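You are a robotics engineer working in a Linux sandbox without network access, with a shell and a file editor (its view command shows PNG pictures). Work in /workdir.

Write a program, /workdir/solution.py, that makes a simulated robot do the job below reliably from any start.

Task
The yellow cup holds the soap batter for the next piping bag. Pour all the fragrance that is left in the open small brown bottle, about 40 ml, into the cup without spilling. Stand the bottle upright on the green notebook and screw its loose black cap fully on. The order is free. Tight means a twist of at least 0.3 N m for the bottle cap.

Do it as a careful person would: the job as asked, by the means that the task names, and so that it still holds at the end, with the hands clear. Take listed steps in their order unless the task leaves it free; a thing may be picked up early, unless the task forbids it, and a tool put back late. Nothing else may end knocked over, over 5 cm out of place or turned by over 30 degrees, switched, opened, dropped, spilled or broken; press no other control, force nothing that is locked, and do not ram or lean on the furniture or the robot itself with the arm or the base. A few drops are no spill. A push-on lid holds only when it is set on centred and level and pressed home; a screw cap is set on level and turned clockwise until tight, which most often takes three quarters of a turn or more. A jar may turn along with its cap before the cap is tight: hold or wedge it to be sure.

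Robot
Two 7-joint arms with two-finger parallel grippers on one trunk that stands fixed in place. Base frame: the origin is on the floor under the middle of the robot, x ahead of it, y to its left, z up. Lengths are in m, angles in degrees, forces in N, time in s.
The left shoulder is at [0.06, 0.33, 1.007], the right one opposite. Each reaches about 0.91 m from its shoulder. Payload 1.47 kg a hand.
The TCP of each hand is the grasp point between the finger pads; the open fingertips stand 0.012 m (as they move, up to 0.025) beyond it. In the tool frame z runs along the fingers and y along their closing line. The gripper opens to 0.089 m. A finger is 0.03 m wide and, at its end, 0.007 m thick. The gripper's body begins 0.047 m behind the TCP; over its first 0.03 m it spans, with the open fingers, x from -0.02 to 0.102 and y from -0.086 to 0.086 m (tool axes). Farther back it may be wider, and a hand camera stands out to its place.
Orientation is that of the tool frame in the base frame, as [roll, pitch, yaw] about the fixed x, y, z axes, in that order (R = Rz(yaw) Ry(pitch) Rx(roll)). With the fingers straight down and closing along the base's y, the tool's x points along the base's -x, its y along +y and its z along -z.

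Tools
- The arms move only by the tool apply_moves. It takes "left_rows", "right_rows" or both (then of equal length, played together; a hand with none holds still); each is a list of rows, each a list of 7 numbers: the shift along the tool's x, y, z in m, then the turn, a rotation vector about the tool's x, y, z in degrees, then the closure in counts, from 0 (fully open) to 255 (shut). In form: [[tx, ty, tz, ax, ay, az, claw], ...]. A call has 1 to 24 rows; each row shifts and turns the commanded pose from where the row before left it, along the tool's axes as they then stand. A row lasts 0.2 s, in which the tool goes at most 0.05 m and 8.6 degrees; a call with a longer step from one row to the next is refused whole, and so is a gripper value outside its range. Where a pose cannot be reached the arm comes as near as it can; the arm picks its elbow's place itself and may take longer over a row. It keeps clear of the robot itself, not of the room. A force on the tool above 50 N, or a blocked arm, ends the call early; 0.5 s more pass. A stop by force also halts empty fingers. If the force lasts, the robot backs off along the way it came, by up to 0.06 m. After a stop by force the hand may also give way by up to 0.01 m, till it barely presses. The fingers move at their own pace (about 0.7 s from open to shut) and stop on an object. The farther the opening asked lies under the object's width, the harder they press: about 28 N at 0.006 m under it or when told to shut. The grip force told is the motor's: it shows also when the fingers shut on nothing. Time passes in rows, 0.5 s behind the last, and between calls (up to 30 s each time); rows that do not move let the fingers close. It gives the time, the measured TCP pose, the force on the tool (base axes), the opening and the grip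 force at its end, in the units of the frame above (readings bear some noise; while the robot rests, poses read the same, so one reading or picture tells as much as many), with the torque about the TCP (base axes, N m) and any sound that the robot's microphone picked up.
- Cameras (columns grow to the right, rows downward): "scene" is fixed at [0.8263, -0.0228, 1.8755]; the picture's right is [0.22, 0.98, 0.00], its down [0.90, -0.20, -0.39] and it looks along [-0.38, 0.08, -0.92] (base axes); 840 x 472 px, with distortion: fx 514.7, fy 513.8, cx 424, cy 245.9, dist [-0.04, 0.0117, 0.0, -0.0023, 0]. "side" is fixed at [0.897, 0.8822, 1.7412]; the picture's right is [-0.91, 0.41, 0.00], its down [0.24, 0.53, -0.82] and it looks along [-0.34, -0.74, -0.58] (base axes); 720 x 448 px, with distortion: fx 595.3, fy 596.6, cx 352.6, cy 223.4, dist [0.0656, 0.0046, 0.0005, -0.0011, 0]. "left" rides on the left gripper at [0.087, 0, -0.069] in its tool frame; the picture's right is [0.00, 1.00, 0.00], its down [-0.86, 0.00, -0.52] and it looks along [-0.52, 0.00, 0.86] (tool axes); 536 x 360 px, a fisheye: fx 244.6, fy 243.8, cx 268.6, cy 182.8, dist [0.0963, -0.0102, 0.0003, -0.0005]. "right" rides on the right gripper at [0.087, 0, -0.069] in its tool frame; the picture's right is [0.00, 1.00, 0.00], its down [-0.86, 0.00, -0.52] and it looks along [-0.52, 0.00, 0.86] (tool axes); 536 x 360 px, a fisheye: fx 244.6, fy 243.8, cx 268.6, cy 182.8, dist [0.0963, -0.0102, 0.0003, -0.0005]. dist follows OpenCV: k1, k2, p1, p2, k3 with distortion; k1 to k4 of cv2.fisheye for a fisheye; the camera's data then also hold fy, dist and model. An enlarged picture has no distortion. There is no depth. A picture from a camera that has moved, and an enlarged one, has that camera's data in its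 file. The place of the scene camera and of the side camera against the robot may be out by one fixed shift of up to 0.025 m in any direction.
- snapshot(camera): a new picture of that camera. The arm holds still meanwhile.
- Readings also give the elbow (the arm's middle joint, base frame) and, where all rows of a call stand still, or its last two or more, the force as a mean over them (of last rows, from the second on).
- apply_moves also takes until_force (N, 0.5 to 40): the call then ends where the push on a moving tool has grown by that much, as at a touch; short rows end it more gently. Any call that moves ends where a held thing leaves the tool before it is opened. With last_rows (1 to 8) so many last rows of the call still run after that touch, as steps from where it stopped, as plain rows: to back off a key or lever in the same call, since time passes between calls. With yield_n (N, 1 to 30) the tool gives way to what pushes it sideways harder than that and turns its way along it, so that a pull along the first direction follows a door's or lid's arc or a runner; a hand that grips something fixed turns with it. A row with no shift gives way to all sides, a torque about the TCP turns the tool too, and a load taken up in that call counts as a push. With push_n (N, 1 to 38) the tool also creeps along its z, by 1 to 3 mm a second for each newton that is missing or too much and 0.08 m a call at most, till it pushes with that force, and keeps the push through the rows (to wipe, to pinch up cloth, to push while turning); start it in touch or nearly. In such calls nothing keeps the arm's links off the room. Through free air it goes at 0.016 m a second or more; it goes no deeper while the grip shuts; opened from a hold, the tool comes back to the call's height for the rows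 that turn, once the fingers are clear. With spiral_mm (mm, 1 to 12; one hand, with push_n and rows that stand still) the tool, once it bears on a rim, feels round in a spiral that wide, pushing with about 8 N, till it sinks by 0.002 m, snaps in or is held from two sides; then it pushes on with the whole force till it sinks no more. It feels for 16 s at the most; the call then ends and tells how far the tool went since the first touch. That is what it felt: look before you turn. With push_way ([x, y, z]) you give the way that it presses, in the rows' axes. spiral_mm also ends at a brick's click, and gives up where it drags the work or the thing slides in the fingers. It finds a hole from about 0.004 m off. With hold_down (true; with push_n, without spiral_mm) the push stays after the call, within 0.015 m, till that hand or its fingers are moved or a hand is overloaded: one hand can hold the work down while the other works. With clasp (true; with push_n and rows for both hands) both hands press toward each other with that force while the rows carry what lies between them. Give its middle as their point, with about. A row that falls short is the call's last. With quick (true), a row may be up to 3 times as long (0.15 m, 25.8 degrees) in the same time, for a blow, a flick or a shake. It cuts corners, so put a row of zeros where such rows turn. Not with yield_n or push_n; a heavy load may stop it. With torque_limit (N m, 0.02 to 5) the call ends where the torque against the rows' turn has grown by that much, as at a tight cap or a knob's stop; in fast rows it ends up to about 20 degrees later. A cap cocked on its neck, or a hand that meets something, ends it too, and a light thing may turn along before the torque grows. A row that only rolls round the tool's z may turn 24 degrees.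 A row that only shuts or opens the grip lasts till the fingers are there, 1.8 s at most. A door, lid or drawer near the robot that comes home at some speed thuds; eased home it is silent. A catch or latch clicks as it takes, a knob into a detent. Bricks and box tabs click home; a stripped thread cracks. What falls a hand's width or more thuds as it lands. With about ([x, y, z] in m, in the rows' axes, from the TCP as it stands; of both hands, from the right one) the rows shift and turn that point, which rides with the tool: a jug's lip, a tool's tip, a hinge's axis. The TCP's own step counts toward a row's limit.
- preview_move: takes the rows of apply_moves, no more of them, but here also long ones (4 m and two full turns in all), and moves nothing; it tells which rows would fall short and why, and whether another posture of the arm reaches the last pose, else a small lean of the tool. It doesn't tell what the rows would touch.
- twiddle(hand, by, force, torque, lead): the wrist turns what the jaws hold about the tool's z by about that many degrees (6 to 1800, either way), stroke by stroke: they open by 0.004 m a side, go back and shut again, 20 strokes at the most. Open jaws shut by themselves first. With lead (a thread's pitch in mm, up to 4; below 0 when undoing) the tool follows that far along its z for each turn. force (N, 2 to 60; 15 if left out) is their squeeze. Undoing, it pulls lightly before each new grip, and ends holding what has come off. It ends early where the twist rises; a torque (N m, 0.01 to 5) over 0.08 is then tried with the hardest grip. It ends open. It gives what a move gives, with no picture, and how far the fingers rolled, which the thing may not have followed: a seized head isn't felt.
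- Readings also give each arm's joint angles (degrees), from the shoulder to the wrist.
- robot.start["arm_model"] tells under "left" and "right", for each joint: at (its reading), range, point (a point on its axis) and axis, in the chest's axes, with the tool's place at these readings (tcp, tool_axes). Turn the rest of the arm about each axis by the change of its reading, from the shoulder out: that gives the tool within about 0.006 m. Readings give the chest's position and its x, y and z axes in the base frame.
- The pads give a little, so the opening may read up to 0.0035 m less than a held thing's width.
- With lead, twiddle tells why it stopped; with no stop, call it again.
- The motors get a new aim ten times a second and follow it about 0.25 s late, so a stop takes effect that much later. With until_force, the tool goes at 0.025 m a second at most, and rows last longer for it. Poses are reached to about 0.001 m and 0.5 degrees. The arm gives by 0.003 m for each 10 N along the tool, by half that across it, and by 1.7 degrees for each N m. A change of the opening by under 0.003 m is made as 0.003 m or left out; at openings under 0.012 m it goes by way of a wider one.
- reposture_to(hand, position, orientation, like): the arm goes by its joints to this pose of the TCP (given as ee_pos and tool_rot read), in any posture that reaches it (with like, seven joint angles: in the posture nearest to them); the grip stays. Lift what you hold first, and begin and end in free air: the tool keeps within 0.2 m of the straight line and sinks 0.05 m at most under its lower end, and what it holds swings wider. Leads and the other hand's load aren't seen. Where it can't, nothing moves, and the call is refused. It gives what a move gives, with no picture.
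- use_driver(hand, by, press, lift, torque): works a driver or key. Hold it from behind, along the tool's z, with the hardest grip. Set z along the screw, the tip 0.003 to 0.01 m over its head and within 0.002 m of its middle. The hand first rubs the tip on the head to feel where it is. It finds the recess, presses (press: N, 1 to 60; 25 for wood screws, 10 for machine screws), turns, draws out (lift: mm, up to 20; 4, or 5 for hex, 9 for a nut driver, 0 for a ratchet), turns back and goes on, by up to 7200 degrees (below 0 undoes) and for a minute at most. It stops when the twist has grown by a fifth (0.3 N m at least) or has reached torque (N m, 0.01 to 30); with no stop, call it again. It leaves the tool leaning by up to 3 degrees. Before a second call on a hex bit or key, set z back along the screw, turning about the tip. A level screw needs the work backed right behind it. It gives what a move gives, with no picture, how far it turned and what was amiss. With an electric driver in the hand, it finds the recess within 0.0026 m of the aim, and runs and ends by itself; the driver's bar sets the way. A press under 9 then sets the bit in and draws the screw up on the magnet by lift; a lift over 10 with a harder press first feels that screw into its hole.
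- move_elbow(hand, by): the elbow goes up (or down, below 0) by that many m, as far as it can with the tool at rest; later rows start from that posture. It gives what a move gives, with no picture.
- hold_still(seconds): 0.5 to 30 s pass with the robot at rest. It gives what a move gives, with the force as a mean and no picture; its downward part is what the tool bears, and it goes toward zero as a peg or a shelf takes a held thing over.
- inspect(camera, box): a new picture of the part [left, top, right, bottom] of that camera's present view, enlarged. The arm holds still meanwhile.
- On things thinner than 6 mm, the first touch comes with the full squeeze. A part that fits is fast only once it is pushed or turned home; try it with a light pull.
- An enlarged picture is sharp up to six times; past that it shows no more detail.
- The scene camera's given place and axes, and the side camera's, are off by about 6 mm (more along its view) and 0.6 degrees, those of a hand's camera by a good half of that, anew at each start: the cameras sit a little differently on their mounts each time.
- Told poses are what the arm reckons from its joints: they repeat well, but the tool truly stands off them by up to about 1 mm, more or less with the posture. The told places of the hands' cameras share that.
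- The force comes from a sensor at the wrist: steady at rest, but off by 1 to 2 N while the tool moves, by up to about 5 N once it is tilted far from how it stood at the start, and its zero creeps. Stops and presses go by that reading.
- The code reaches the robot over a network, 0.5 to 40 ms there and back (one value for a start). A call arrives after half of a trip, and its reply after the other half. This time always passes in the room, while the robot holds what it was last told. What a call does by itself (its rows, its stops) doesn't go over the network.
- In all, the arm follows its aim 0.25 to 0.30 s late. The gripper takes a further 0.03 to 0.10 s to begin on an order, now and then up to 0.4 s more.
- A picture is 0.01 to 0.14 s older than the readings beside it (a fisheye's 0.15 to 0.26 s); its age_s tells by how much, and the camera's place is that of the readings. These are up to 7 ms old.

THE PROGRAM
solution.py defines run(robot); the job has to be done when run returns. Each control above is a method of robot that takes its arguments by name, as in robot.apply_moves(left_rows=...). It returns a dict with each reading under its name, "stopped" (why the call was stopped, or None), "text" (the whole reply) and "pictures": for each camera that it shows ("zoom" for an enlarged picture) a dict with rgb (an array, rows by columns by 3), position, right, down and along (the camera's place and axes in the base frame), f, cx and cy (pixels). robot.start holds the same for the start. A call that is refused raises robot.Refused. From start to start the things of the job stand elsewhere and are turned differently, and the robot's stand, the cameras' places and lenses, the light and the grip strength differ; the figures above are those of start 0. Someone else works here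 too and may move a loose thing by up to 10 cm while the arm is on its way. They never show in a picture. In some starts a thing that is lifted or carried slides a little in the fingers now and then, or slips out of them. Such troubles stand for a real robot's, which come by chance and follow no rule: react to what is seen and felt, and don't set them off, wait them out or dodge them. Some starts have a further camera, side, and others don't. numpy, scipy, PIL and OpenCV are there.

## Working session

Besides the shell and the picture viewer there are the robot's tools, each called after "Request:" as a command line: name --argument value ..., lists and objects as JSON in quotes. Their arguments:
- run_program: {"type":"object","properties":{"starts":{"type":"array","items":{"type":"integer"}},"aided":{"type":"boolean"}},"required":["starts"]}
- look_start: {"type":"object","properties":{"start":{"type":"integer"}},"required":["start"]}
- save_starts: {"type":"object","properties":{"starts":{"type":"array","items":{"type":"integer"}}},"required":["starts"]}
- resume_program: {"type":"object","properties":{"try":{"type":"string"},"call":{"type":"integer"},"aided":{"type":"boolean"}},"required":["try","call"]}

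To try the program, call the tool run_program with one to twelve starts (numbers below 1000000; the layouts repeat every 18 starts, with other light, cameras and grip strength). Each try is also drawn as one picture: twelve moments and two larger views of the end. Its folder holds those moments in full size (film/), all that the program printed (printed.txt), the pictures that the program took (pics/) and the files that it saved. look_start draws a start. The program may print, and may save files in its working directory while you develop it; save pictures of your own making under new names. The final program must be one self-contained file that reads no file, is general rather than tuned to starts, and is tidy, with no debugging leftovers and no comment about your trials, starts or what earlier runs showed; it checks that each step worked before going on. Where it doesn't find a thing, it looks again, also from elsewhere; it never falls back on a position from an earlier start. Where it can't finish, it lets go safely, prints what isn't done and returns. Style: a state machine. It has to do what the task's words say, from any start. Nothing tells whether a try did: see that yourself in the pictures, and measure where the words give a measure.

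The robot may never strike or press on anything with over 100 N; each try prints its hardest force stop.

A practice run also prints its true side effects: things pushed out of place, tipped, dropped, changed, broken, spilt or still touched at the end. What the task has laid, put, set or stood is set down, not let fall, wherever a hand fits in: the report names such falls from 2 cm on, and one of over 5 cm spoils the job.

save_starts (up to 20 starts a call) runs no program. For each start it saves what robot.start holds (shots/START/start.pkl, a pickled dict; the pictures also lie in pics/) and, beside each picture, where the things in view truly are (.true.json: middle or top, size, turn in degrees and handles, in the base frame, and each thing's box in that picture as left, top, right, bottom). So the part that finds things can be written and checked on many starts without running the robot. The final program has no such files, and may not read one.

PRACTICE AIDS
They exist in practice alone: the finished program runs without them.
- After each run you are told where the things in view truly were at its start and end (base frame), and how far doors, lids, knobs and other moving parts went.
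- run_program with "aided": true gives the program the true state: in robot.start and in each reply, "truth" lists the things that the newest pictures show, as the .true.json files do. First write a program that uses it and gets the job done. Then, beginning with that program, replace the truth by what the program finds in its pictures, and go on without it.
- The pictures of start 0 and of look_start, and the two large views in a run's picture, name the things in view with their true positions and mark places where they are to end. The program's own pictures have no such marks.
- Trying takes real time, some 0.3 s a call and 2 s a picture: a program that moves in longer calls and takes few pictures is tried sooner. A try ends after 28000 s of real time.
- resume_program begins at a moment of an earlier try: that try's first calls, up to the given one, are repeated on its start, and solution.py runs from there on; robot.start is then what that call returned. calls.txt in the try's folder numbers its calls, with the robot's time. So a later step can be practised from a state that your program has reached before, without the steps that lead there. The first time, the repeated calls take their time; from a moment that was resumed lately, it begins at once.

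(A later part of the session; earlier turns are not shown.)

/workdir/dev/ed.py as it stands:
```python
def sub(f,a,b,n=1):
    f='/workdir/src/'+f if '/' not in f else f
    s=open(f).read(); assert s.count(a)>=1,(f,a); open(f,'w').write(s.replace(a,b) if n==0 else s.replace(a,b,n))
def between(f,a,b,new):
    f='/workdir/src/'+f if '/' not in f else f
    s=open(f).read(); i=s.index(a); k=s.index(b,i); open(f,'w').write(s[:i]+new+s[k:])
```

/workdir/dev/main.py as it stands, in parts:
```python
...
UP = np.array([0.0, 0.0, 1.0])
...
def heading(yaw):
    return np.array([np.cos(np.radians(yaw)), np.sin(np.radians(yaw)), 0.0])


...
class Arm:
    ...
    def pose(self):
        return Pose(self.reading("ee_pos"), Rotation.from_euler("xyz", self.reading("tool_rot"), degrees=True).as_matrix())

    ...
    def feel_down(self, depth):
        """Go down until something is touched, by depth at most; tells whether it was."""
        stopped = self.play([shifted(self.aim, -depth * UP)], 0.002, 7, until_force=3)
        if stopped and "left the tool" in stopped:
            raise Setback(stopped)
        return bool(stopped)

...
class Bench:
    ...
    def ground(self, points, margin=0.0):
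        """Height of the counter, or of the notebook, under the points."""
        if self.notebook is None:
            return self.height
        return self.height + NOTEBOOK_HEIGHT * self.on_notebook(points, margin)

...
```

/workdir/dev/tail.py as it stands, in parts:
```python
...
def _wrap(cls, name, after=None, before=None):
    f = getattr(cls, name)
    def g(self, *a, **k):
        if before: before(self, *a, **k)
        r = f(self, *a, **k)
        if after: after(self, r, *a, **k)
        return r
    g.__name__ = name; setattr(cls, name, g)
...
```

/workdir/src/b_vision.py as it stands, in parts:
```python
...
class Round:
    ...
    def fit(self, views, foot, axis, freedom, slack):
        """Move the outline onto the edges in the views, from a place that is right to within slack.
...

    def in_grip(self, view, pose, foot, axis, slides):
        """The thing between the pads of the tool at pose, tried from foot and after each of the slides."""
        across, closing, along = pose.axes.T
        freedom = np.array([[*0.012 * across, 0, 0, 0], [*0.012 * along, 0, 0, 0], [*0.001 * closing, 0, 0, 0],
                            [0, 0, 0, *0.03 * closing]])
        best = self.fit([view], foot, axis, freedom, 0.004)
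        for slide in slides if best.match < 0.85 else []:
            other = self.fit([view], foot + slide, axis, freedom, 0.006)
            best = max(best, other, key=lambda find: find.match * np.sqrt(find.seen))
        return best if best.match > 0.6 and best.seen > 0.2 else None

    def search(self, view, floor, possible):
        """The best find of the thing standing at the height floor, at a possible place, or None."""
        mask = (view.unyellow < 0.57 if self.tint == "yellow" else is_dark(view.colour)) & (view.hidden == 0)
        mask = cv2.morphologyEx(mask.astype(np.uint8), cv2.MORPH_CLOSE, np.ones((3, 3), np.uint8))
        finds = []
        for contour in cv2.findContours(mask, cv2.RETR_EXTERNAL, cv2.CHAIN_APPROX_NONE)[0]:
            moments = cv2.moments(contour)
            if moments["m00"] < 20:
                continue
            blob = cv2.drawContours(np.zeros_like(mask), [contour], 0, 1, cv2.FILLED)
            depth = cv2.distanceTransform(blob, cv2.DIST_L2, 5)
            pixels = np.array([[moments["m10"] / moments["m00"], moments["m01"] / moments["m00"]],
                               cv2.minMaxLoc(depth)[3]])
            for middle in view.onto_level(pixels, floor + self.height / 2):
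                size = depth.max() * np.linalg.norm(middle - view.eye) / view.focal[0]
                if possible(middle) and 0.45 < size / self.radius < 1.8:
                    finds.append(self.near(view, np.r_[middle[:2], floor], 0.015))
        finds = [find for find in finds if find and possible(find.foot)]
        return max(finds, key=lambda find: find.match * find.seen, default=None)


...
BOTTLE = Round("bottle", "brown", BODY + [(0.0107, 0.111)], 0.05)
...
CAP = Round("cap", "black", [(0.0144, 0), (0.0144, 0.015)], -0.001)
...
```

```bash
cd /workdir; sed -n 1,330p src/e_job.py
```

```text
# ----------------------------------------------------------------------------------------------- the job

# A side grip. Its yaws, best first, count from the bottle's bearing as seen from the shoulder; the hand
# starts its approach turned about the shoulder by aside, to pass under the other arm.
Grip = namedtuple("Grip", "pitch height yaws aside")
CARRY_GRIP = Grip(20, 0.050, (45, 55, 35, 65, 25, 75, 90, 105, 15), 0)
HOLD_GRIP = Grip(15, 0.049, (28, 35, 22, 42, 50, 15, 60), 20)
GRIP_DEPTH = 0.007       # the bottle's axis lies so far beyond the TCP
SIDE_OPENING, CAP_OPENING, TWIST_OPENING = 0.075, 0.05, 0.042
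APPROACH = ((0.13, 0.17), (0.125, 0.07), (0.07, 0.03), (0.0, 0.0))    # stops before a side grip: back from it and above it
HIGH = 0.22              # the arms swing at this height over the counter, or higher
OVER_THINGS = 0.15       # at this height the fingertips clear the bottle and the cup
LIFT = 0.016             # the bottle is carried so far over the counter
POUR_YAWS = (55, 45, 65, 35, 75, 25, 85, 10, 100)
# The way of the bottle's mouth in pouring: tilt, distance left of the cup's axis, height over its foot.
POUR_WAY = np.array([[0, BESIDE_CUP, BOTTLE.height + LIFT], [20, 0.086, 0.148], [40, 0.061, 0.161], [60, 0.037, 0.165],
                     [75, 0.020, 0.164], [88, 0.011, 0.161], [110, 0.008, 0.161], [130, 0.002, 0.172],
                     [150, -0.004, 0.188]])
POUR_STOPS = ((35, 5), (60, 5), (76, 3), (92, 1.5), (106, 1.2), (125, 2), (150, 3))    # tilt, degrees a row
EMPTY_TILT = 140         # past this tilt the shoulder holds nothing back
SEATED = 0.102           # height of the cap's rim over the bottle's foot when it rests on the thread
TWIST_HEIGHT = 0.126     # that of the TCP while it turns the cap
STROKE = 35              # the cap is turned from so far before the holding hand's yaw to so far behind it
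TIGHT, TIGHT_ENOUGH = 0.43, 0.35    # N m
MOST_SETBACKS = 12


class Job:
    """The state machine: each state is a method that returns the next one."""

    def __init__(self, robot):
        self.link = Link(robot)
        self.left, self.right = Arm(self.link, "left"), Arm(self.link, "right")
        self.bench = Bench()
        self.shifts = {name: np.zeros(3) for name in ("scene", "side") if name in robot.start["pictures"]}
        self.sighted = {}    # where the scene camera last saw each thing
        self.height_known = False
        self.poured = self.cap_on = self.tight = self.placed = self.centred = False
        self.cap_hand_waits = False    # whether the right hand is over the bottle
        self.turned = 0.0
        self.pour_yaw = self.hold_yaw = self.cap_home = self.cap_axis = None

    def run(self):
        state, setbacks = self.begin, 0
        while state:
            try:
                state = state()
            except Setback as setback:
                print(f"{state.__name__}: {setback}")
                setbacks += 1
                if state == self.give_up:
                    break
                state = self.recover if setbacks < MOST_SETBACKS else self.give_up
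        steps = {"pouring the fragrance": self.poured, "screwing the cap tight": self.tight,
                 "standing the bottle on the notebook": self.placed}
        undone = [step for step, done in steps.items() if not done]
        print("Not done: " + "; ".join(undone) + "." if undone else "The job is done.")

    @property
    def bottle(self):
        return CAPPED if self.cap_on else BOTTLE

    # ---- states

    def begin(self):
        """Set the fixed cameras against the hands' cameras, which are placed more exactly."""
        pictures = self.link.robot.start["pictures"]
        hand_views = [arm.look(pictures.get(arm.hand)) for arm in (self.left, self.right)]
        near = [(thing, self.find(thing, view)) for view in hand_views for thing in (BOTTLE, CUP, CAP)]
        for camera in self.shifts:
            view = View(pictures[camera], 0.0)
            far = {thing: self.find(thing, view) for thing in (BOTTLE, CUP, CAP)}
            errors = [foot - far[thing] for thing, foot in near
                      if foot is not None and far[thing] is not None and apart(foot, far[thing]) < 0.06]
            if errors:
                self.shifts[camera] = np.median(errors, axis=0)
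        return self.recover

    def recover(self):
        """Put down whatever is held and take the arms out of the way, the last to have come going first."""
        if self.cap_hand_waits:
            self.wait_behind_neck()
        self.clear_away(self.left)
        self.cap_hand_waits = False
        self.clear_away(self.right)
        return self.survey

    def give_up(self):
        self.recover()

    def survey(self):
        """Find the things, and choose what is to be done next."""
        self.find_all()
        bench, foot = self.bench, self.bench.feet["bottle"]
        self.placed = self.poured and bench.on_notebook(foot, -BOTTLE.radius)
        if self.tight and self.placed and (self.centred or apart(foot, bench.notebook.middle) < 0.03):
            return None
        if self.placed and not self.tight and self.suits_capping(foot):
            return self.reach_over_cap if self.cap_on else self.take_cap
        return self.take_bottle

    def take_bottle(self):
        self.take_from_side(CARRY_GRIP)
        del self.bench.feet["bottle"]
        return self.carry_to_notebook if self.poured else self.carry_to_cup

    def carry_to_cup(self):
        """Bring the bottle round the near side of the cup to its left, from where it is tilted."""
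        arm, cup = self.left, self.bench.feet["cup"]
        routes = Routes(self.bench, arm.held()[0])
        goals = {yaw: cup + BESIDE_CUP * heading(yaw + 90) for yaw in POUR_YAWS}
        for yaw in sorted(goals, key=lambda yaw: min(routes.room[cell_of(goals[yaw])], 0.03), reverse=True):
            way = self.low_way(routes.to(goals[yaw]), yaw)
            tilting = [self.pour_pose(yaw, tilt) for tilt in np.arange(10, POUR_WAY[-1, 0] + 1, 10)]
            if self.is_clear(arm, way + tilting):
                self.pour_yaw = yaw
                return self.pour if self.carry(way) else self.carry_to_cup
        raise Setback("no way to the cup is clear")

    def pour(self):
        """Tilt the bottle over the cup until it has run dry, minding both at each stop."""
        arm, tilt = self.left, 0
        self.confirm(CUP, arm.look())
        full = arm.mean("contact_force", 6)[2]
        try:
            for goal, pace in POUR_STOPS:
                way = [self.pour_pose(self.pour_yaw, angle) for angle in np.linspace(tilt, goal, 5)]
                arm.move(*way, step=0.012, step_turn=pace)
                tilt, view = goal, arm.look()
                self.check_grip(arm, view)
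                if 55 < tilt < 100 and not shows_cup(view, self.bench.feet["cup"]):
                    raise Setback("the cup is not under the bottle's mouth")
            arm.rest(4)
            if lean(arm.held()[1]) < EMPTY_TILT:
                raise Setback("the bottle is not tilted far enough to run dry")
            self.poured = True
        finally:
            if arm.has_hold():
                self.right_bottle()
        self.check_grip(arm, arm.look())
        print("lighter", arm.mean("contact_force", 6)[2] - full)
        return self.carry_to_notebook

    def carry_to_notebook(self):
        """Stand the bottle on the notebook, as near its middle as leaves both hands room to cap it."""
        arm, bench = self.left, self.bench
        routes, middle = Routes(bench, arm.held()[0]), bench.notebook.middle
        goals = [middle + out * heading(angle) for out in (0, 0.02, 0.04, 0.055, 0.07)
                 for angle in range(0, 360 if out else 1, 30)]
        for goal in goals:
            if bench.on_notebook(goal, -0.032) and (self.tight or self.suits_capping(goal, spare=0.006)):
                for yaw in arm.outward(goal) + np.array([35, 45, 25]):
                    way = self.low_way(routes.to(goal), yaw)
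                    if self.is_clear(arm, way):
                        if not self.carry(way):
                            return self.carry_to_notebook
                        self.set_down(arm)
                        self.centred = self.tight
                        return self.recover
        raise Setback("no way to the notebook is clear")

    def take_cap(self):
        """Pick the cap up from above."""
        arm, feet = self.right, self.bench.feet
        (yaw, pitch), joints = self.plan_cap_grip(feet)
        arm.open(OPEN)
        arm.swing(self.high_over(feet["cap"], yaw, pitch), joints)
        for height in (OVER_THINGS, 0.06):
            arm.move(self.over(feet["cap"], yaw, height, pitch))
            self.confirm(CAP, arm.look())
            self.check_unmoved()
        arm.open(CAP_OPENING)
        foot, tip = feet["cap"], heading(pitch) @ [0.015, fingertip(CAP_OPENING), 0]
        arm.move_exactly(self.over(foot, yaw, tip + 0.006, pitch))
        if not arm.feel_down(0.014) or abs(arm.pose.place[2] - tip - foot[2]) > 0.006:
            raise Setback("the fingertips did not meet the ground beside the cap")
        arm.move(shifted(arm.aim, 0.0035 * UP))
        self.confirm(CAP, arm.look())
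        arm.grasp(CAP, feet["cap"])
        self.cap_home = feet.pop("cap")
        return self.carry_cap if pitch == 90 else self.fetch_cap

    def fetch_cap(self):
        """Put a cap that lay too far off to be taken from straight above down nearer."""
        arm, bench = self.right, self.bench
        places = CELLS[(bench.room() > 0.04) & bench.level(CELLS) & (arm.reach(CELLS) < 0.62)]
        self.cap_home = min(places, key=lambda place: apart(place, self.cap_home), default=self.cap_home)
        return self.recover

    def carry_cap(self):
        """Bring the cap to just behind the bottle's mouth, low for as far as there is room."""
        arm, home, waiting = self.right, self.cap_home, self.cap_waiting_place()
        low, near = self.bench.notebook.middle[2] + 0.012, waiting + 0.14 * heading(bearing(home - waiting))
        way = [arm.carrying(np.r_[home[:2], low], arm.yaw), arm.carrying(np.r_[near[:2], low], self.hold_yaw),
               arm.carrying(near, self.hold_yaw)]
        if apart(home, waiting) < 0.17 or not self.is_clear(arm, way):
            way = [arm.carrying(np.r_[home[:2], waiting[2]], arm.yaw)]
        arm.move(*way, arm.carrying(waiting, self.hold_yaw), step=0.015)
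        return self.hold_bottle

    def reach_over_cap(self):
        """Bring the empty right hand to just behind a cap that is on but not tight."""
        arm, foot = self.right, self.bench.feet["bottle"]
        above = self.high_over(foot, self.hold_yaw)
        arm.swing(above, self.posture(arm, above, DOWN_POSTURE))
        self.wait_behind_neck()
        return self.hold_bottle

    def hold_bottle(self):
        self.cap_hand_waits = True
        self.take_from_side(HOLD_GRIP, self.hold_yaw)
        return self.screw_cap if self.cap_on else self.seat_cap

    def seat_cap(self):
        """Set the cap level on the neck, as the holding hand's camera sees both, and feel it home."""
        arm = self.right
        for _ in range(3):
            self.wait_behind_neck()
            view = self.left_view()
            self.check_grip(self.left, view)
            self.check_grip(arm, view, exact=True)
            if arm.load.foot[2] - CAP.height > fingertip(arm.width) - 0.004 or abs(arm.load.foot[0]) > 0.011:
                raise Setback("the cap has slid to the very edge of the pads")
            foot = self.left.held()[0]
            arm.move(arm.carrying(foot + (BOTTLE.height + 0.012) * UP, self.hold_yaw), step=0.01)
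            arm.move_exactly(arm.carrying(foot + (BOTTLE.height + 0.005) * UP, self.hold_yaw))
            if arm.feel_down(0.022) and arm.held()[0][2] - foot[2] > SEATED + 0.003:
                self.link.call("apply_moves", right_rows=[[0, 0, 0, 0, 0, 0, 255]] * 5, push_n=8, spiral_mm=5)
                arm.aim = arm.pose
            if not arm.has_hold():
                raise Setback("the cap has left the fingers")
            if abs(arm.held()[0][2] - foot[2] - SEATED) < 0.004:
                pose = arm.pose
                self.cap_axis = pose.place + pose.axes @ (arm.load.foot * [1, 0, 1])
                self.cap_on, self.turned = True, 0.0
                arm.open(TWIST_OPENING)
                return self.screw_cap
        raise Setback("the cap does not go down over the neck")

    def screw_cap(self):
        """Turn the cap clockwise, stroke by stroke, until the wrist feels it tight."""
        arm, foot = self.right, self.left.held()[0]
        place = np.r_[(foot if self.cap_axis is None else self.cap_axis)[:2], foot[2] + TWIST_HEIGHT]
        self.cap_axis = None
        if arm.width > CAP_OPENING:
            arm.open(TWIST_OPENING)
            arm.move(self.over(foot, self.hold_yaw, OVER_THINGS))
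        for _ in range(14):
            arm.move(Pose(place, tool_axes(self.hold_yaw + STROKE, 90)), step=0.015, step_turn=8)
            arm.grasp(CAP, place - (TWIST_HEIGHT - SEATED) * UP)
            arm.load = None
            twist = self.twist_cap(place)
            arm.open(TWIST_OPENING)
            if twist >= TIGHT_ENOUGH:
                self.tight = True
                return self.recover
        raise Setback("the cap turns without getting tight")

    # ---- looking

    def fixed_view(self, camera):
        """The view of the scene or side camera, with what the arms cover marked."""
        view = View(self.link.picture(camera), self.shifts[camera])
        for arm in (self.left, self.right):
            view.hide_balls(arm.chain.balls(arm.joints, arm.width) + [0, 0, 0, 0.008])
            if arm.load:
                foot, axis = arm.held()
                middles = foot + np.outer([0.15, 0.5, 0.85], axis * arm.load.thing.height)
                view.hide_balls(np.c_[middles, np.full(3, arm.load.thing.radius + 0.008)])
        return view

    def views(self):
        """One view of the counter after another, for as long as something is missing."""
        for camera in self.shifts:
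            yield self.fixed_view(camera)
        for arm, across in ((self.left, 0.25), (self.right, 0.25), (self.left, 0.0), (self.right, 0.0)):
            pose = Pose(np.array([0.52, arm.side * across, self.bench.height + HIGH + 0.03]), tool_axes(arm.side * 35, 40))
            arm.swing(pose, self.posture(arm, pose, SIDE_POSTURE))
            view = arm.look()
            self.park(arm)
            yield view

    def find(self, thing, view, expected=None):
        """The foot of the thing in a view, tried first where it is expected; None if it does not show."""
        bench = self.bench
        bottle = self.left.held()[0] if self.left.load else bench.feet.get("bottle")

        def possible(place):    # from above, the bottle's mouth looks like the cap
            mouth = thing is CAP and bottle is not None and BOTTLE.covers(view, bottle, place, bench.height, -0.004)
            return within_work(place) and not mouth

        find = thing.near(view, expected) if expected is not None else None
        find = find or thing.search(view, bench.height, possible)
        if find and abs(find.foot[2] - bench.ground(find.foot)) > 0.005:
            find = thing.near(view, bench.standing(find.foot)) or find
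        return find.foot if find else None

    def find_all(self):
        bench, wanted = self.bench, [self.bottle, CUP] + ([] if self.cap_on else [CAP])
        bench.feet, bench.notebook, views = {}, None, []
        for view in self.views():
            views.append(view)
            bench.notebook = bench.notebook or find_notebook(view, bench.height)
            for thing in wanted:
                foot = None if thing.name in bench.feet else self.find(thing, view)
                if foot is not None:
                    bench.feet[thing.name] = foot
            if len(views) == 1:
                self.sighted = dict(bench.feet)
            missing = [thing.name for thing in wanted if thing.name not in bench.feet]
            missing += [] if bench.notebook else ["notebook"]
            bench.chart(views)
            if not missing and (self.poured or bench.charted_round(bench.feet["cup"])):
                break
        if missing:
            raise Setback("nowhere to be seen: " + ", ".join(missing))

    def moved_things(self):
        """The things that the scene camera now shows elsewhere, with their new places."""
        bench, view, moved = self.bench, self.fixed_view("scene"), {}
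        for thing in (self.bottle, CUP, CAP):
            if thing.name in bench.feet and thing.name in self.sighted:
                before = self.sighted[thing.name]
                in_sight = thing.in_sight(view, before)
                foot = self.find(thing, view, before) if in_sight or thing is CUP else None
                if foot is None and in_sight:
                    raise Setback(f"the {thing.name} is gone from its place")
                if foot is not None and apart(foot, before) > 0.015:
                    moved[thing.name] = foot
        notebook = find_notebook(view, bench.height)
```

```bash
cd /workdir; sed -n 331,760p src/e_job.py; cat dev/tail.py dev/build.sh dev/ed.py dev/sh.py
```

```text
        if notebook and apart(notebook.middle, bench.notebook.middle) > 0.02:
            moved["notebook"] = notebook
        return moved

    def check_unmoved(self):
        moved = self.moved_things()
        if moved:
            raise Setback("no longer where it was: " + ", ".join(moved))

    def confirm(self, thing, view):
        """Take a standing thing's exact place from a hand camera's view."""
        expected = self.bench.feet[thing.name]
        foot = self.find(thing, view, expected)
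        if foot is None or apart(foot, expected) > 0.025:
            raise Setback(f"the {thing.name} is not where it was seen")
        self.bench.feet[thing.name] = foot

    def measure_height(self, views):
        """The counter's height, from the bottle as seen from several places."""
        bench = self.bench
        before = bench.feet["bottle"]
        find = self.bottle.fit(views, before, UP, 0.03 * np.eye(6)[:3], 0.006)
        if find.match > 0.8:
            rise = (find.foot[2] - before[2]) * UP
            bench.feet = {name: foot + rise for name, foot in bench.feet.items()} | {"bottle": find.foot}
            bench.height, self.height_known = bench.height + rise[2], True

    def left_view(self):
        view = self.left.look()
        if self.cap_hand_waits:
            view.hide_gripper(self.right.pose, self.right.width)
        return view

    def check_grip(self, arm, view, exact=False):
        """Make sure that the load is still held, and note a slide; with exact, it has to be measured anew."""
        if not arm.has_hold():
            raise Setback(f"the {arm.load.thing.name} has slipped out of the {arm.hand} hand")
        thing, pose, (foot, axis) = arm.load.thing, arm.pose, arm.held()
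        sideways = np.cross(pose.axes[:, 1], axis)
        slides = [axis * up + sideways * side for up in (0, -0.008, 0.008, -0.016, -0.024) for side in (0, 0.007, -0.007)]
        find = thing.in_grip(view, pose, foot, axis, slides)
        if find is None and exact:
            raise Setback(f"the {thing.name} does not show between the {arm.hand} fingers")
        if find and (exact or np.linalg.norm(find.foot - foot + (find.axis - axis) * thing.height) > 0.004):
            axis = find.axis if find.axis @ axis < np.cos(np.radians(3)) else axis
            top = find.foot + find.axis * thing.height
            arm.load = Load(thing, pose.axes.T @ (top - axis * thing.height - pose.place), pose.axes.T @ axis)

    # ---- planning

    def posture(self, arm, pose, like):
        joints = arm.chain.solve(pose, like)
        if joints is None:
            raise Setback(f"a pose is out of the {arm.hand} arm's reach")
        return joints

    def margin(self, arm, poses, joints, width, feet):
        """By how much the arm, starting from joints, keeps the distances it should on a way; below 0 if not."""
        other = self.right if arm is self.left else self.left
        least, others = 1.0, other.chain.balls(other.joints, other.width)
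        for pose in [poses[0]] + steps_along(poses, 0.03, 10):
            before, joints = joints, arm.chain.solve(pose, joints, 12)
            if joints is None or np.abs(joints - before).max() > 30:
                return -1.0
            balls = arm.chain.balls(joints, width)
            tall, flat = self.bench.clearance(balls, feet)
            least = min(least, tall - 0.008, 3 * flat, gap_between(balls, others))
        return least

    def is_clear(self, arm, way):
        """Whether the arm keeps its distances on the way, or at least comes no nearer to things than it is."""
        now, later = (self.margin(arm, poses, arm.joints, arm.width, self.bench.feet) for poses in ([arm.aim], way))
        return later > np.clip(now - 0.002, -0.007, 0)

    def grip_pose(self, foot, yaw, grip, back=0.0, above=0.0):
        return Pose(foot - (GRIP_DEPTH + back) * heading(yaw) + (grip.height + above) * UP, tool_axes(yaw, grip.pitch))

    def over(self, foot, yaw, height, pitch=90):
        """The pose at this height in which the fingers point down at a cap at foot."""
        axes = tool_axes(yaw, pitch)
        return Pose(foot + CAP.height / 2 * UP + axes[:, 2] / axes[2, 2] * (height - CAP.height / 2), axes)

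    def high_over(self, foot, yaw, pitch=90):
        """Where the right hand comes down from: nearer its shoulder, for it reaches less far up there."""
        return shifted(self.over(foot, yaw, HIGH, pitch), -0.06 * heading(self.right.outward(foot)))

    def best_plan(self, arm, ways, like, width, feet, spare):
        """Of the ways, the first that is well clear, else the clearest: its key and its first posture."""
        best, most = None, spare
        for key, way in ways.items():
            joints = arm.chain.solve(way[0], like)
            margin = -1.0 if joints is None else self.margin(arm, way, joints, width, feet)
            if margin > most:
                best, most = (key, joints), margin
            if most > spare + 0.01:
                break
        return best

    def approach(self, foot, yaw, grip):
        """The stops on the way to a side grip, the last of them the grip's own pose."""
        first, *others = [self.grip_pose(foot, yaw, grip, *stop) for stop in APPROACH]
        return [self.left.swung(first, grip.aside), *others]

    def plan_grip(self, foot, grip, feet, spare=0.0, yaw=None):
        yaws = np.add(grip.yaws, self.left.outward(foot)) if yaw is None else [yaw]
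        ways = {yaw: self.approach(foot, yaw, grip) for yaw in yaws}
        others = {name: foot for name, foot in feet.items() if name != "bottle"}
        return self.best_plan(self.left, ways, SIDE_POSTURE, SIDE_OPENING, others, spare)

    def plan_cap_grip(self, feet, spare=0.0):
        others = {name: foot for name, foot in feet.items() if name != "cap"}
        foot, turns = feet["cap"], (0, 25, -25, 50, -50, 75, -75, 100, -100, 130)
        for pitch in (90, 78, 66):
            yaws = np.add(turns, self.hold_yaw if pitch == 90 else self.right.outward(foot))
            ways = {(yaw, pitch): [self.high_over(foot, yaw, pitch), self.over(foot, yaw, OVER_THINGS, pitch),
                                   self.over(foot, yaw, 0.035, pitch)] for yaw in yaws}
            plan = self.best_plan(self.right, ways, DOWN_POSTURE, OPEN, others, spare)
            if plan:
                return plan
        return None

    def suits_capping(self, foot, spare=0.0):
        """Whether the bottle can be held and capped at foot; notes the holding hand's yaw for it."""
        feet = self.bench.feet | {"bottle": foot}
        plan = self.plan_grip(foot, HOLD_GRIP, {"cup": feet["cup"]}, spare)
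        if plan is None:
            return False
        self.hold_yaw = plan[0]
        waiting = self.over(foot + (0.035 + spare) * heading(plan[0]), plan[0], 0.17)
        return (self.right.chain.solve(waiting, DOWN_POSTURE) is not None
                and (self.cap_on or self.plan_cap_grip(feet, spare) is not None))

    def cap_waiting_place(self):
        return self.bench.feet["bottle"] + 0.03 * heading(self.hold_yaw) + (BOTTLE.height + 0.015) * UP

    def low_way(self, points, yaw):
        """Poses that lift the bottle and carry it along the points, turning the hand to yaw meanwhile."""
        feet = np.c_[points, self.bench.ground(points, 0.05) + LIFT]
        return list(map(self.left.carrying, feet, np.linspace(self.left.yaw, yaw, len(feet))))

    def pour_pose(self, yaw, tilt):
        arm, cup = self.left, self.bench.feet["cup"]
        aside, height = (np.interp(tilt, POUR_WAY[:, 0], POUR_WAY[:, i]) for i in (1, 2))
        axes = turn(tilt * heading(yaw)) @ arm.carrying(cup, yaw).axes
        mouth = cup + aside * heading(yaw + 90) + height * UP
        pose = Pose(mouth - axes @ (arm.load.foot + BOTTLE.height * arm.load.axis), axes)
        balls, rise = hand_balls(pose, arm.width), 0.0
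        while self.bench.clearance(balls + [0, 0, rise, 0], {"cup": cup})[0] < 0.01 and rise < 0.03:
            rise += 0.002
        return shifted(pose, rise * UP)

    # ---- handling

    def take_from_side(self, grip, yaw=None):
        """Close in on the standing bottle with the left hand, looking at each stop, and grasp its body."""
        arm, bench, views = self.left, self.bench, []
        plan = self.plan_grip(bench.feet["bottle"], grip, bench.feet, yaw=yaw)
        if plan is None:
            raise Setback("the left hand has no clear way to the bottle")
        yaw, joints = plan
        arm.open(OPEN)
        arm.swing(self.approach(bench.feet["bottle"], yaw, grip)[0], joints)
        for stop in range(1 if grip.aside else 0, len(APPROACH)):
            arm.move(self.approach(bench.feet["bottle"], yaw, grip)[stop], step=0.02)
            views.append(self.left_view())
            self.confirm(self.bottle, views[-1])
            cup = CUP.near(views[-1], bench.feet["cup"])
            if cup and min(cup.seen, cup.match) > 0.85:
                bench.feet["cup"] = cup.foot
            if stop < 3:
                self.check_unmoved()
            if stop == 1:
                arm.open(SIDE_OPENING)
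            if stop == 2 and not self.height_known:
                self.measure_height(views)
        self.close_on_bottle(yaw, grip)

    def close_on_bottle(self, yaw, grip):
        foot = self.bench.feet["bottle"]
        self.left.move_exactly(self.grip_pose(foot, yaw, grip))
        self.left.grasp(self.bottle, foot)

    def carry(self, way):
        """Follow a low way in short legs; False if the bottle slid or a thing moved, so that it needs a new plan."""
        arm, ideal = self.left, self.grip_pose(np.zeros(3), 0, CARRY_GRIP)
        for leg in np.array_split(np.arange(len(way)), 1 + len(way) // 9):
            arm.move(*[way[i] for i in leg], step=0.014)
            self.check_grip(arm, arm.look())
            if np.linalg.norm(arm.load.foot + ideal.axes.T @ ideal.place) > 0.007:
                self.set_down(arm)
                self.confirm(self.bottle, arm.look())
                self.close_on_bottle(arm.yaw, CARRY_GRIP)
                del self.bench.feet["bottle"]
                return False
            moved = self.moved_things()
            if moved:
                self.bench.notebook = moved.pop("notebook", self.bench.notebook)
                self.bench.feet.update(moved)
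                self.sighted.update(moved)
                return False
        return True

    def wait_behind_neck(self):
        """Raise the right hand off the neck and stop just behind it, clear of the left hand's way."""
        arm, waiting = self.right, self.cap_waiting_place()
        if arm.has_hold():
            pose = arm.carrying(waiting, self.hold_yaw)
        else:
            arm.open(max(arm.width, TWIST_OPENING))
            pose = self.over(waiting, self.hold_yaw, 0.025)
        arm.move(shifted(arm.aim, max(pose.place[2] - arm.aim.place[2], 0) * UP), pose, step=0.01)

    def right_bottle(self):
        """Bring the tilted bottle back the way it came, till it hangs upright beside the cup."""
        arm = self.left
        tilts = np.linspace(min(lean(arm.held()[1]), POUR_WAY[-1, 0]), 0, 16)
        arm.move(*[self.pour_pose(self.pour_yaw, tilt) for tilt in tilts], step=0.014, step_turn=6)

    def set_down(self, arm):
        """Lower the load until it is felt to stand, and open the fingers; not on the notebook's edge, though."""
        bench, thing, foot = self.bench, arm.load.thing, arm.held()[0]
        if not bench.level(foot):
            foot[:2] = min(CELLS[bench.level(CELLS) & (bench.room() > 0.02)], key=lambda place: apart(place, foot))
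            arm.move(arm.carrying(foot, arm.yaw), step=0.014)
        arm.move(arm.carrying(np.r_[foot[:2], min(foot[2], bench.ground(foot) + 0.015)], arm.yaw), step=0.01)
        if not arm.feel_down(0.045):
            raise Setback(f"the {thing.name} meets no ground")
        bench.feet[thing.name] = bench.standing(arm.held()[0])
        arm.open(CAP_OPENING if thing is CAP else SIDE_OPENING)

    def twist_cap(self, place):
        """One clockwise stroke; returns the twist (N m) that the cap then bears."""
        arm, end = self.right, self.hold_yaw - STROKE
        start, idle = arm.yaw, arm.mean("moment", 2)[2]
        arm.play([Pose(place, tool_axes(end, 90))], 0.01, 4, torque_limit=0.12)
        twist = arm.mean("moment", 2)[2] - idle
        print("stroke", start - arm.yaw, twist, arm.reading("contact_force"), arm.reading("moment"))
        while 0.05 < twist < TIGHT - 0.02 and arm.yaw > end - 8:
            arm.play([Pose(place, tool_axes(arm.yaw - np.clip((TIGHT - twist) / 0.03, 1.5, 5), 90))], 0.01, 2)
            twist = arm.mean("moment", 2)[2] - idle
            print("  step", start - arm.yaw, twist)
        self.turned += start - arm.yaw
        return twist

    def clear_away(self, arm):
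        """Let go of the load where it can stand, draw the hand back and up, and park the arm."""
        if arm.has_hold() and arm.load.thing is CAP:
            feet = [np.r_[foot[:2], self.cap_waiting_place()[2]] for foot in (arm.held()[0], self.cap_home)]
            arm.move(*[arm.carrying(foot, arm.yaw) for foot in feet], step=0.015)
        if arm.has_hold():
            self.set_down(arm)
        pose, top = arm.aim, self.bench.height + HIGH
        if pose.place[2] < top - 0.02:
            from_side = pose.axes[2, 2] > -0.7
            if from_side and self.cap_hand_waits:
                way = self.approach(self.bench.feet["bottle"], self.hold_yaw, HOLD_GRIP)[::-1]
            else:
                high = shifted(pose, (top - pose.place[2]) * UP)
                inward = heading(arm.outward(pose.place)) * (0 if from_side else -0.06)
                way = [shifted(high, (OVER_THINGS + 0.005 - HIGH) * UP), shifted(high, inward)]
            arm.open(max(arm.width, SIDE_OPENING if from_side else TWIST_OPENING))
            arm.move(*[stop for stop in way if stop.place[2] > pose.place[2] + 0.01], step=0.02)
        self.park(arm)

    def park(self, arm):
        pose = Pose(np.array([0.36, arm.side * 0.5, self.bench.height + 0.3]), tool_axes(arm.side * 60, 30))
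        if np.linalg.norm(arm.pose.place - pose.place) > 0.02:
            arm.swing(pose, self.posture(arm, pose, SIDE_POSTURE))
        arm.open(OPEN)


def run(robot):
    Job(robot).run()


# ---- development hooks
import pickle, time, traceback
np.set_printoptions(precision=1, suppress=True, linewidth=170, floatmode="fixed")
_N = {"bottle": "fragrance bottle", "cup": "plastic cup", "cap": "bottle cap", "notebook": "notebook"}
_LOG, _T = [], {}
def _wrap(cls, name, after=None, before=None):
    f = getattr(cls, name)
    def g(self, *a, **k):
        if before: before(self, *a, **k)
        r = f(self, *a, **k)
        if after: after(self, r, *a, **k)
        return r
    g.__name__ = name; setattr(cls, name, g)
def _call(self, r, name, **k):
    self.n = getattr(self, "n", 0) + 1
    for t in r.get("truth", []): _T[t["name"]] = t
    if name == "snapshot": _LOG.append((self.n, k["camera"], {a: b for a, b in self.readings.items() if a not in ("pictures", "text")}, r))
    if r.get("stopped") and "as was asked" not in r["stopped"]: print("   stop", self.n, r["stopped"][:90])
    if "sound" in r.get("text", "") or "heard" in r.get("text", ""): print("   sound", self.n, [l for l in r["text"].split("\n") if "sound" in l or "heard" in l])
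_wrap(Link, "call", _call)
def _err(thing, foot, axis=UP):
    t = _T.get(_N[thing.name]); h = {"bottle": .056, "cup": .059, "cap": .008}[thing.name]
    return "" if t is None else "err %s tilt %s" % ((foot + axis * h - t["centre"]) * 1000, t["tilt"])
for _s in "begin recover survey take_bottle carry_to_cup pour take_cap fetch_cap reach_over_cap carry_cap hold_bottle seat_cap screw_cap carry_to_notebook".split():
    _wrap(Job, _s, before=lambda self, _s=_s: print("#", _s, getattr(self.link, "n", 0), "t", self.link.readings["time_s"]))
_wrap(Job, "confirm", lambda self, r, thing, view: print("  confirm", thing.name, _err(thing, self.bench.feet[thing.name])))
_wrap(Job, "measure_height", lambda self, r, v: print("  height %.4f" % self.bench.height, self.height_known, self.left.mount * 1000, "%.2f" % self.left.mount_match))
def _grip(self, r, arm, view, **k):
    key = tuple(np.round(arm.load.foot, 4)); t = _T.get(_N[arm.load.thing.name]); foot, axis = arm.held()
    off = t is not None and np.linalg.norm(foot + axis * arm.load.thing.height / 2 - t["centre"]) > 0.0035
    if key != getattr(arm, "_key", None) or off: print("  grip", self.link.n, arm.hand[0], arm.load.foot * 1000, "%.0f" % np.degrees(np.arctan2(-arm.load.axis[2], arm.load.axis[0])), _err(arm.load.thing, *arm.held()), "w %.4f" % arm.width)
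    arm._key = key
_wrap(Job, "check_grip", _grip)
_wrap(Job, "moved_things", lambda self, r: r and print("  MOVED", r))
_wrap(Job, "set_down", lambda self, r, arm: print("  down", {n: np.round(f * 1000).astype(int).tolist() for n, f in self.bench.feet.items()}))
_wrap(Job, "twist_cap", lambda self, r, place: print("  turned %.0f" % self.turned, _T.get("bottle cap", {}).get("foot_top_z"), _T.get("bottle cap", {}).get("tilt")))
_wrap(Arm, "feel_down", lambda self, r, d: print("  feel", r, "z %.4f" % self.pose.place[2], "foot %.4f" % self.held()[0][2] if self.load else ""))
def run(robot):
    t = time.process_time()
    try: Job(robot).run()
    except Exception: traceback.print_exc()
    print("cpu %.0f" % (time.process_time() - t))
    pickle.dump(_LOG, open("log.pkl", "wb"))
#!/bin/bash
cd /workdir/src; cat a_geometry.py b_vision.py c_arm.py d_bench.py e_job.py > ../dev/main.py
if [ "$1" = clean ]; then cp ../dev/main.py ../solution.py; else cat ../dev/main.py ../dev/tail.py > ../solution.py; fi
python -c "import ast;ast.parse(open('/workdir/solution.py').read())"; wc -l ../dev/main.py
def sub(f,a,b,n=1):
    f='/workdir/src/'+f if '/' not in f else f
    s=open(f).read(); assert s.count(a)>=1,(f,a); open(f,'w').write(s.replace(a,b) if n==0 else s.replace(a,b,n))
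def between(f,a,b,new):
    f='/workdir/src/'+f if '/' not in f else f
    s=open(f).read(); i=s.index(a); k=s.index(b,i); open(f,'w').write(s[:i]+new+s[k:])
# contact sheet of logged snapshots: sh.py run calls(comma or a-b[:camera]) [cols] [W]
import sys,glob,pickle,numpy as np,cv2
run=sorted(glob.glob('../runs/%s*'%sys.argv[1]))[-1]; cols=int(sys.argv[3]) if len(sys.argv)>3 else 3
W=int(sys.argv[4]) if len(sys.argv)>4 else 536
def want(n,c):
    for p in sys.argv[2].split(','):
        p,*cam=p.split(':'); a,*b=p.split('-')
        if int(a)<=n<=int(b[0] if b else a) and (not cam or cam[0]==c): return True
L=pickle.load(open(run+'/log.pkl','rb')); ims=[]
for n,c,rd,o in L:
    if not want(n,c): continue
    for pic in o['pictures'].values():
        im=pic['rgb'][:,:,::-1].copy(); im=np.clip(255*(im/255.)**0.7,0,255).astype(np.uint8)
        H=int(W*0.67); s=min(W/im.shape[1],H/im.shape[0]); im=cv2.resize(im,None,fx=s,fy=s,interpolation=cv2.INTER_AREA)
        k=np.zeros((H,W,3),np.uint8); k[:im.shape[0],:im.shape[1]]=im[:H,:W]
        cv2.putText(k,'%d %s'%(n,c),(5,20),0,0.6,(0,0,255),2); ims.append(k)
while len(ims)%cols: ims.append(ims[0]*0)
cv2.imwrite('../m0.png',np.vstack([np.hstack(ims[i:i+cols]) for i in range(0,len(ims),cols)]))
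```

```bash
cd /workdir/dev; cat > e.py <<'EOF'
from ed import *
between('b_vision.py','    def in_grip(','    def search(','''    def in_grip(self, view, pose, foot, axis):
        """The thing between the pads of the tool at pose, at foot or slid a little from there; or None."""
        across, closing, along = pose.axes.T
        freedom = np.array([[*0.012 * across, 0, 0, 0], [*0.012 * along, 0, 0, 0], [*0.001 * closing, 0, 0, 0],
                            [0, 0, 0, *0.03 * closing]])
        farthest = 0.012 + self.height / 4
        slides = [axis * up + np.cross(closing, axis) * side
                  for up in (0, -0.008, 0.008, -0.016, -0.024) for side in (0, 0.007, -0.007) if -up < farthest - 0.006]
        finds = []
        for slide in slides:
            find = self.fit([view], foot + slide, axis, freedom, 0.005)
            if find.match > 0.6 and find.seen > 0.2 and np.linalg.norm(find.foot - foot) < farthest:
                if find.match > 0.85 and not slide.any():
                    return find
                finds.append(find)
        return max(finds, key=lambda find: find.match * np.sqrt(find.seen), default=None)

''')
between('e_job.py','''        sideways = np.cross(pose.axes[:, 1], axis)''','''        if find and (exact''','''        find = thing.in_grip(view, pose, foot, axis)
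''')
sub('e_job.py','''"""Make sure that the load is still held, and note a slide; with exact, it has to be measured anew."""''','''"""Make sure that the load is still held, and note a slide; with exact, even the smallest."""''')
sub('e_job.py','0.03 * heading(self.hold_yaw) + (BOTTLE.height + 0.015) * UP','0.034 * heading(self.hold_yaw) + (BOTTLE.height + 0.008) * UP')
sub('e_job.py','''        if not arm.feel_down(0.045):''','''        if not arm.feel_down(arm.aim.place[2] - bench.ground(foot) - 0.015):''')
sub('../dev/tail.py','''def _grip(self''','''_wrap(Round, "in_grip", lambda self, r, view, pose, foot, axis: self is CAP and print("  cap fit", r and ((r.foot - foot) @ pose.axes * 1000, "%.2f %.2f" % (r.match, r.seen))))
def _grip(self''')
EOF
python e.py; ./build.sh
```

```text
1385 ../dev/main.py
```

Request:
run_program --starts '[1]' --aided true

```text
start 1: the program ran to its end; ended at 694 s after 539 calls; force stops 0; side effects: none; picture: runs/022_start1/film.png
truly, at the start (base frame, m): fragrance bottle middle [0.587, 0.013, 0.956], turned 63.0 degrees; plastic cup middle [0.602, 0.108, 0.959], turned -22.0 degrees; notebook middle [0.498, -0.361, 0.906], turned -28.0 degrees; bottle cap middle [0.5, -0.05, 0.908], turned -90.0 degrees
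truly, at the end (base frame, m): fragrance bottle middle [0.499, -0.366, 0.969], turned 5.0 degrees; plastic cup middle [0.602, 0.108, 0.959], turned -22.0 degrees; notebook middle [0.498, -0.361, 0.906], turned -28.0 degrees; bottle cap middle [0.499, -0.366, 1.02], turned -87.0 degrees; teaspoon middle [0.58, -0.57, 0.907], turned -15.0 degrees; silicone spatula middle [0.537, -0.68, 0.904], turned -6.0 degrees
truly, parts that move: yellow clip bar turns from 0 (shut) to 60 (open) degrees: 52 at the start, 52 to 52 on the way, 52 at the end; tare key slides from 0 (shut) to 2 (open) mm: -0 at the start, -0 to -0 on the way, -0 at the end; yellow clip hook turns from 0 (shut) to 20 (open) degrees: -0 at the start, -0 to -0 on the way, -0 at the end; top right unit drawer slides from 0 (shut) to 475 (open) mm: 0 at the start, 0 to 0 on the way, 0 at the end
2, 1.028] 0
   stop 268 stopped in row 2 (right hand): the torque grew by the amount asked; the commanded pose is 
stroke 0.9699258017174417 -0.23 [-0.2  1.2  0.2] [-0.1 -0.1 -0.2]
  turned 345 [1.012, 1.028] 0
   stop 276 stopped in row 2 (right hand): the torque grew by the amount asked; the commanded pose is 
stroke 0.5699258017174396 -0.23 [-0.3  0.8  0.2] [-0.0 -0.1 -0.2]
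  turned 346 [1.012, 1.028] 0
screw_cap: the cap turns without getting tight
# recover 279 t 325.9
  feel True z 0.9609 foot 0.9119
  down {'bottle': [499, -366, 912], 'cup': [603, 107, 899]}
# survey 292 t 345.8
# reach_over_cap 294 t 345.8
# hold_bottle 297 t 352.6
hold_bottle: the bottle is not where it was seen
# recover 302 t 360.1
# survey 312 t 374.3
# reach_over_cap 314 t 374.3
# hold_bottle 317 t 381.1
hold_bottle: the bottle is not where it was seen
# recover 322 t 389.2
# survey 332 t 404.4
# reach_over_cap 334 t 404.4
# hold_bottle 337 t 411.6
  confirm bottle err [ 3.0 -0.8 -1.0] tilt 0
  confirm bottle err [ 2.4 -0.6 -1.0] tilt 0
hold_bottle: the bottle is not where it was seen
# recover 351 t 426.4
# survey 361 t 442.9
# reach_over_cap 363 t 442.9
# hold_bottle 366 t 449.8
hold_bottle: the bottle is not where it was seen
# recover 371 t 458.7
# survey 381 t 473.1
# reach_over_cap 383 t 473.1
# hold_bottle 386 t 479.8
hold_bottle: the bottle is not where it was seen
# recover 391 t 487.3
# survey 401 t 501.6
# reach_over_cap 403 t 501.6
# hold_bottle 406 t 508.4
hold_bottle: the bottle is not where it was seen
# recover 411 t 516.5
# survey 421 t 531.7
# reach_over_cap 423 t 531.7
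# hold_bottle 426 t 538.3
  confirm bottle err [ 2.9 -0.4 -1.0] tilt 0
  confirm bottle err [ 2.0 -0.5 -1.0] tilt 0
hold_bottle: the bottle is not where it was seen
# recover 440 t 551.9
# survey 450 t 567.7
# reach_over_cap 452 t 567.7
# hold_bottle 455 t 574.5
hold_bottle: the bottle is not where it was seen
# recover 460 t 581.8
# survey 470 t 596.1
# reach_over_cap 472 t 596.1
# hold_bottle 475 t 602.7
  confirm bottle err [ 2.7 -0.5 -1.0] tilt 0
  confirm bottle err [ 2.0 -0.4 -1.0] tilt 0
hold_bottle: the bottle is not where it was seen
# recover 489 t 618.4
# survey 499 t 634.9
# reach_over_cap 501 t 634.9
# hold_bottle 504 t 641.6
hold_bottle: the bottle is not where it was seen
# recover 509 t 649.7
# survey 519 t 664.7
# reach_over_cap 521 t 664.7
# hold_bottle 524 t 671.3
hold_bottle: the bottle is not where it was seen
# recover 529 t 680.2
Not done: screwing the cap tight.
cpu 29
```

```bash
cd /workdir; grep -n "" runs/022_start1/printed.txt | sed -n 30,110p | cut -c1-170; sed -n 160,200p runs/022_start1/calls.txt | cut -c1-200
```

```text
30:# seat_cap 158 t 183.1
31:  grip 161 l [-45.7   0.0  18.8] 15 err [ 0.4  0.2 -1.0] tilt 0 w 0.0454
32:  cap fit (array([-1.6, -1.2, -1.2]), '1.00 0.52')
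33:  grip 161 r [-1.9 -1.2 25.3] 90 err [-0.6  1.2  0.1] tilt 0 w 0.0288
34:  feel True z 1.0408 foot 1.0155
35:# screw_cap 167 t 192.7
36:stroke 70.00000000000001 0.01 [0.1 0.3 0.2] [-0.0 -0.0  0.0]
37:  turned 70 [1.015, 1.031] 0
38:stroke 70.00000000000001 0.015 [1.0 1.2 0.0] [ 0.0 -0.1  0.0]
39:  turned 140 [1.014, 1.03] 0
40:stroke 70.00000000000001 0.01 [-0.4  2.8  0.2] [ 0.0 -0.1  0.0]
41:  turned 210 [1.013, 1.029] 0
42:stroke 70.0 0.0 [0.7 1.2 0.1] [-0.0 -0.0  0.0]
43:  turned 280 [1.013, 1.029] 0
44:   stop 204 stopped in row 17 (right hand): the torque grew by the amount asked; the commanded pose is
45:stroke 57.96940220480267 -0.17 [-0.2  0.6  0.1] [-0.0 -0.1 -0.2]
46:  turned 338 [1.012, 1.028] 0
47:   stop 212 stopped in row 2 (right hand): the torque grew by the amount asked; the commanded pose is 
48:stroke 0.9699258017174426 -0.19 [-0.6  0.3  0.4] [-0.0 -0.1 -0.2]
49:  turned 339 [1.012, 1.028] 0
50:   stop 220 stopped in row 2 (right hand): the torque grew by the amount asked; the commanded pose is 
51:stroke 1.0699258017174422 -0.26 [-0.4  1.1  0.1] [-0.1 -0.1 -0.2]
52:  turned 340 [1.012, 1.028] 0
53:   stop 228 stopped in row 2 (right hand): the torque grew by the amount asked; the commanded pose is 
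54:stroke 0.7699258017174397 -0.26 [-0.3  1.0  0.3] [-0.1 -0.0 -0.3]
55:  turned 341 [1.012, 1.028] 0
56:   stop 236 stopped in row 2 (right hand): the torque grew by the amount asked; the commanded pose is 
57:stroke 1.2699258017174424 -0.3 [-0.2  0.9  0.2] [-0.0 -0.0 -0.3]
58:  turned 342 [1.012, 1.028] 0
59:   stop 244 stopped in row 2 (right hand): the torque grew by the amount asked; the commanded pose is 
60:stroke 0.9699258017174417 -0.25 [-0.2 -0.2  0.1] [-0.0 -0.0 -0.2]
61:  turned 343 [1.012, 1.028] 0
62:   stop 252 stopped in row 2 (right hand): the torque grew by the amount asked; the commanded pose is 
63:stroke 0.5699258017174396 -0.19 [-0.2  0.8  0.1] [-0.1 -0.0 -0.2]
64:  turned 344 [1.012, 1.028] 0
65:   stop 260 stopped in row 2 (right hand): the torque grew by the amount asked; the commanded pose is 
66:stroke 0.669925801717441 -0.15 [-0.3  0.8  0.3] [-0.1 -0.0 -0.1]
67:  turned 344 [1.012, 1.028] 0
68:   stop 268 stopped in row 2 (right hand): the torque grew by the amount asked; the commanded pose is 
69:stroke 0.9699258017174417 -0.23 [-0.2  1.2  0.2] [-0.1 -0.1 -0.2]
70:  turned 345 [1.012, 1.028] 0
71:   stop 276 stopped in row 2 (right hand): the torque grew by the amount asked; the commanded pose is 
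72:stroke 0.5699258017174396 -0.23 [-0.3  0.8  0.2] [-0.0 -0.1 -0.2]
73:  turned 346 [1.012, 1.028] 0
74:screw_cap: the cap turns without getting tight
75:# recover 279 t 325.9
76:  feel True z 0.9609 foot 0.9119
77:  down {'bottle': [499, -366, 912], 'cup': [603, 107, 899]}
78:# survey 292 t 345.8
79:# reach_over_cap 294 t 345.8
80:# hold_bottle 297 t 352.6
81:hold_bottle: the bottle is not where it was seen
82:# recover 302 t 360.1
83:# survey 312 t 374.3
84:# reach_over_cap 314 t 374.3
85:# hold_bottle 317 t 381.1
86:hold_bottle: the bottle is not where it was seen
87:# recover 322 t 389.2
88:# survey 332 t 404.4
89:# reach_over_cap 334 t 404.4
90:# hold_bottle 337 t 411.6
91:  confirm bottle err [ 3.0 -0.8 -1.0] tilt 0
92:  confirm bottle err [ 2.4 -0.6 -1.0] tilt 0
93:hold_bottle: the bottle is not where it was seen
94:# recover 351 t 426.4
95:# survey 361 t 442.9
96:# reach_over_cap 363 t 442.9
97:# hold_bottle 366 t 449.8
98:hold_bottle: the bottle is not where it was seen
99:# recover 371 t 458.7
100:# survey 381 t 473.1
101:# reach_over_cap 383 t 473.1
102:# hold_bottle 386 t 479.8
103:hold_bottle: the bottle is not where it was seen
104:# recover 391 t 487.3
105:# survey 401 t 501.6
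106:# reach_over_cap 403 t 501.6
107:# hold_bottle 406 t 508.4
108:hold_bottle: the bottle is not where it was seen
109:# recover 411 t 516.5
110:# survey 421 t 531.7
160 185.1 s hold_still
161 185.1 s snapshot
162 186.6 s apply_moves
163 187.4 s apply_moves
164 188.4 s hold_still
165 189.1 s apply_moves
166 191.5 s apply_moves
167 192.7 s apply_moves
168 194.2 s apply_moves
169 195.1 s apply_moves
170 196.2 s hold_still
171 197.2 s hold_still
172 201.3 s apply_moves
173 202.3 s hold_still
174 203.3 s hold_still
175 204.3 s apply_moves
176 206.6 s apply_moves
177 207.8 s apply_moves
178 208.8 s hold_still
179 209.8 s hold_still
180 214.1 s apply_moves
181 215.1 s hold_still
182 216.1 s hold_still
183 217.0 s apply_moves
184 219.4 s apply_moves
185 220.3 s apply_moves
186 221.3 s hold_still
187 222.3 s hold_still
188 226.5 s apply_moves
189 227.5 s hold_still
190 228.5 s hold_still
191 229.5 s apply_moves
192 231.8 s apply_moves
193 233.0 s apply_moves
194 234.0 s hold_still
195 235.0 s hold_still
196 239.1 s apply_moves
197 240.1 s hold_still
198 241.1 s hold_still
199 242.1 s apply_moves
200 244.4 s apply_moves
```

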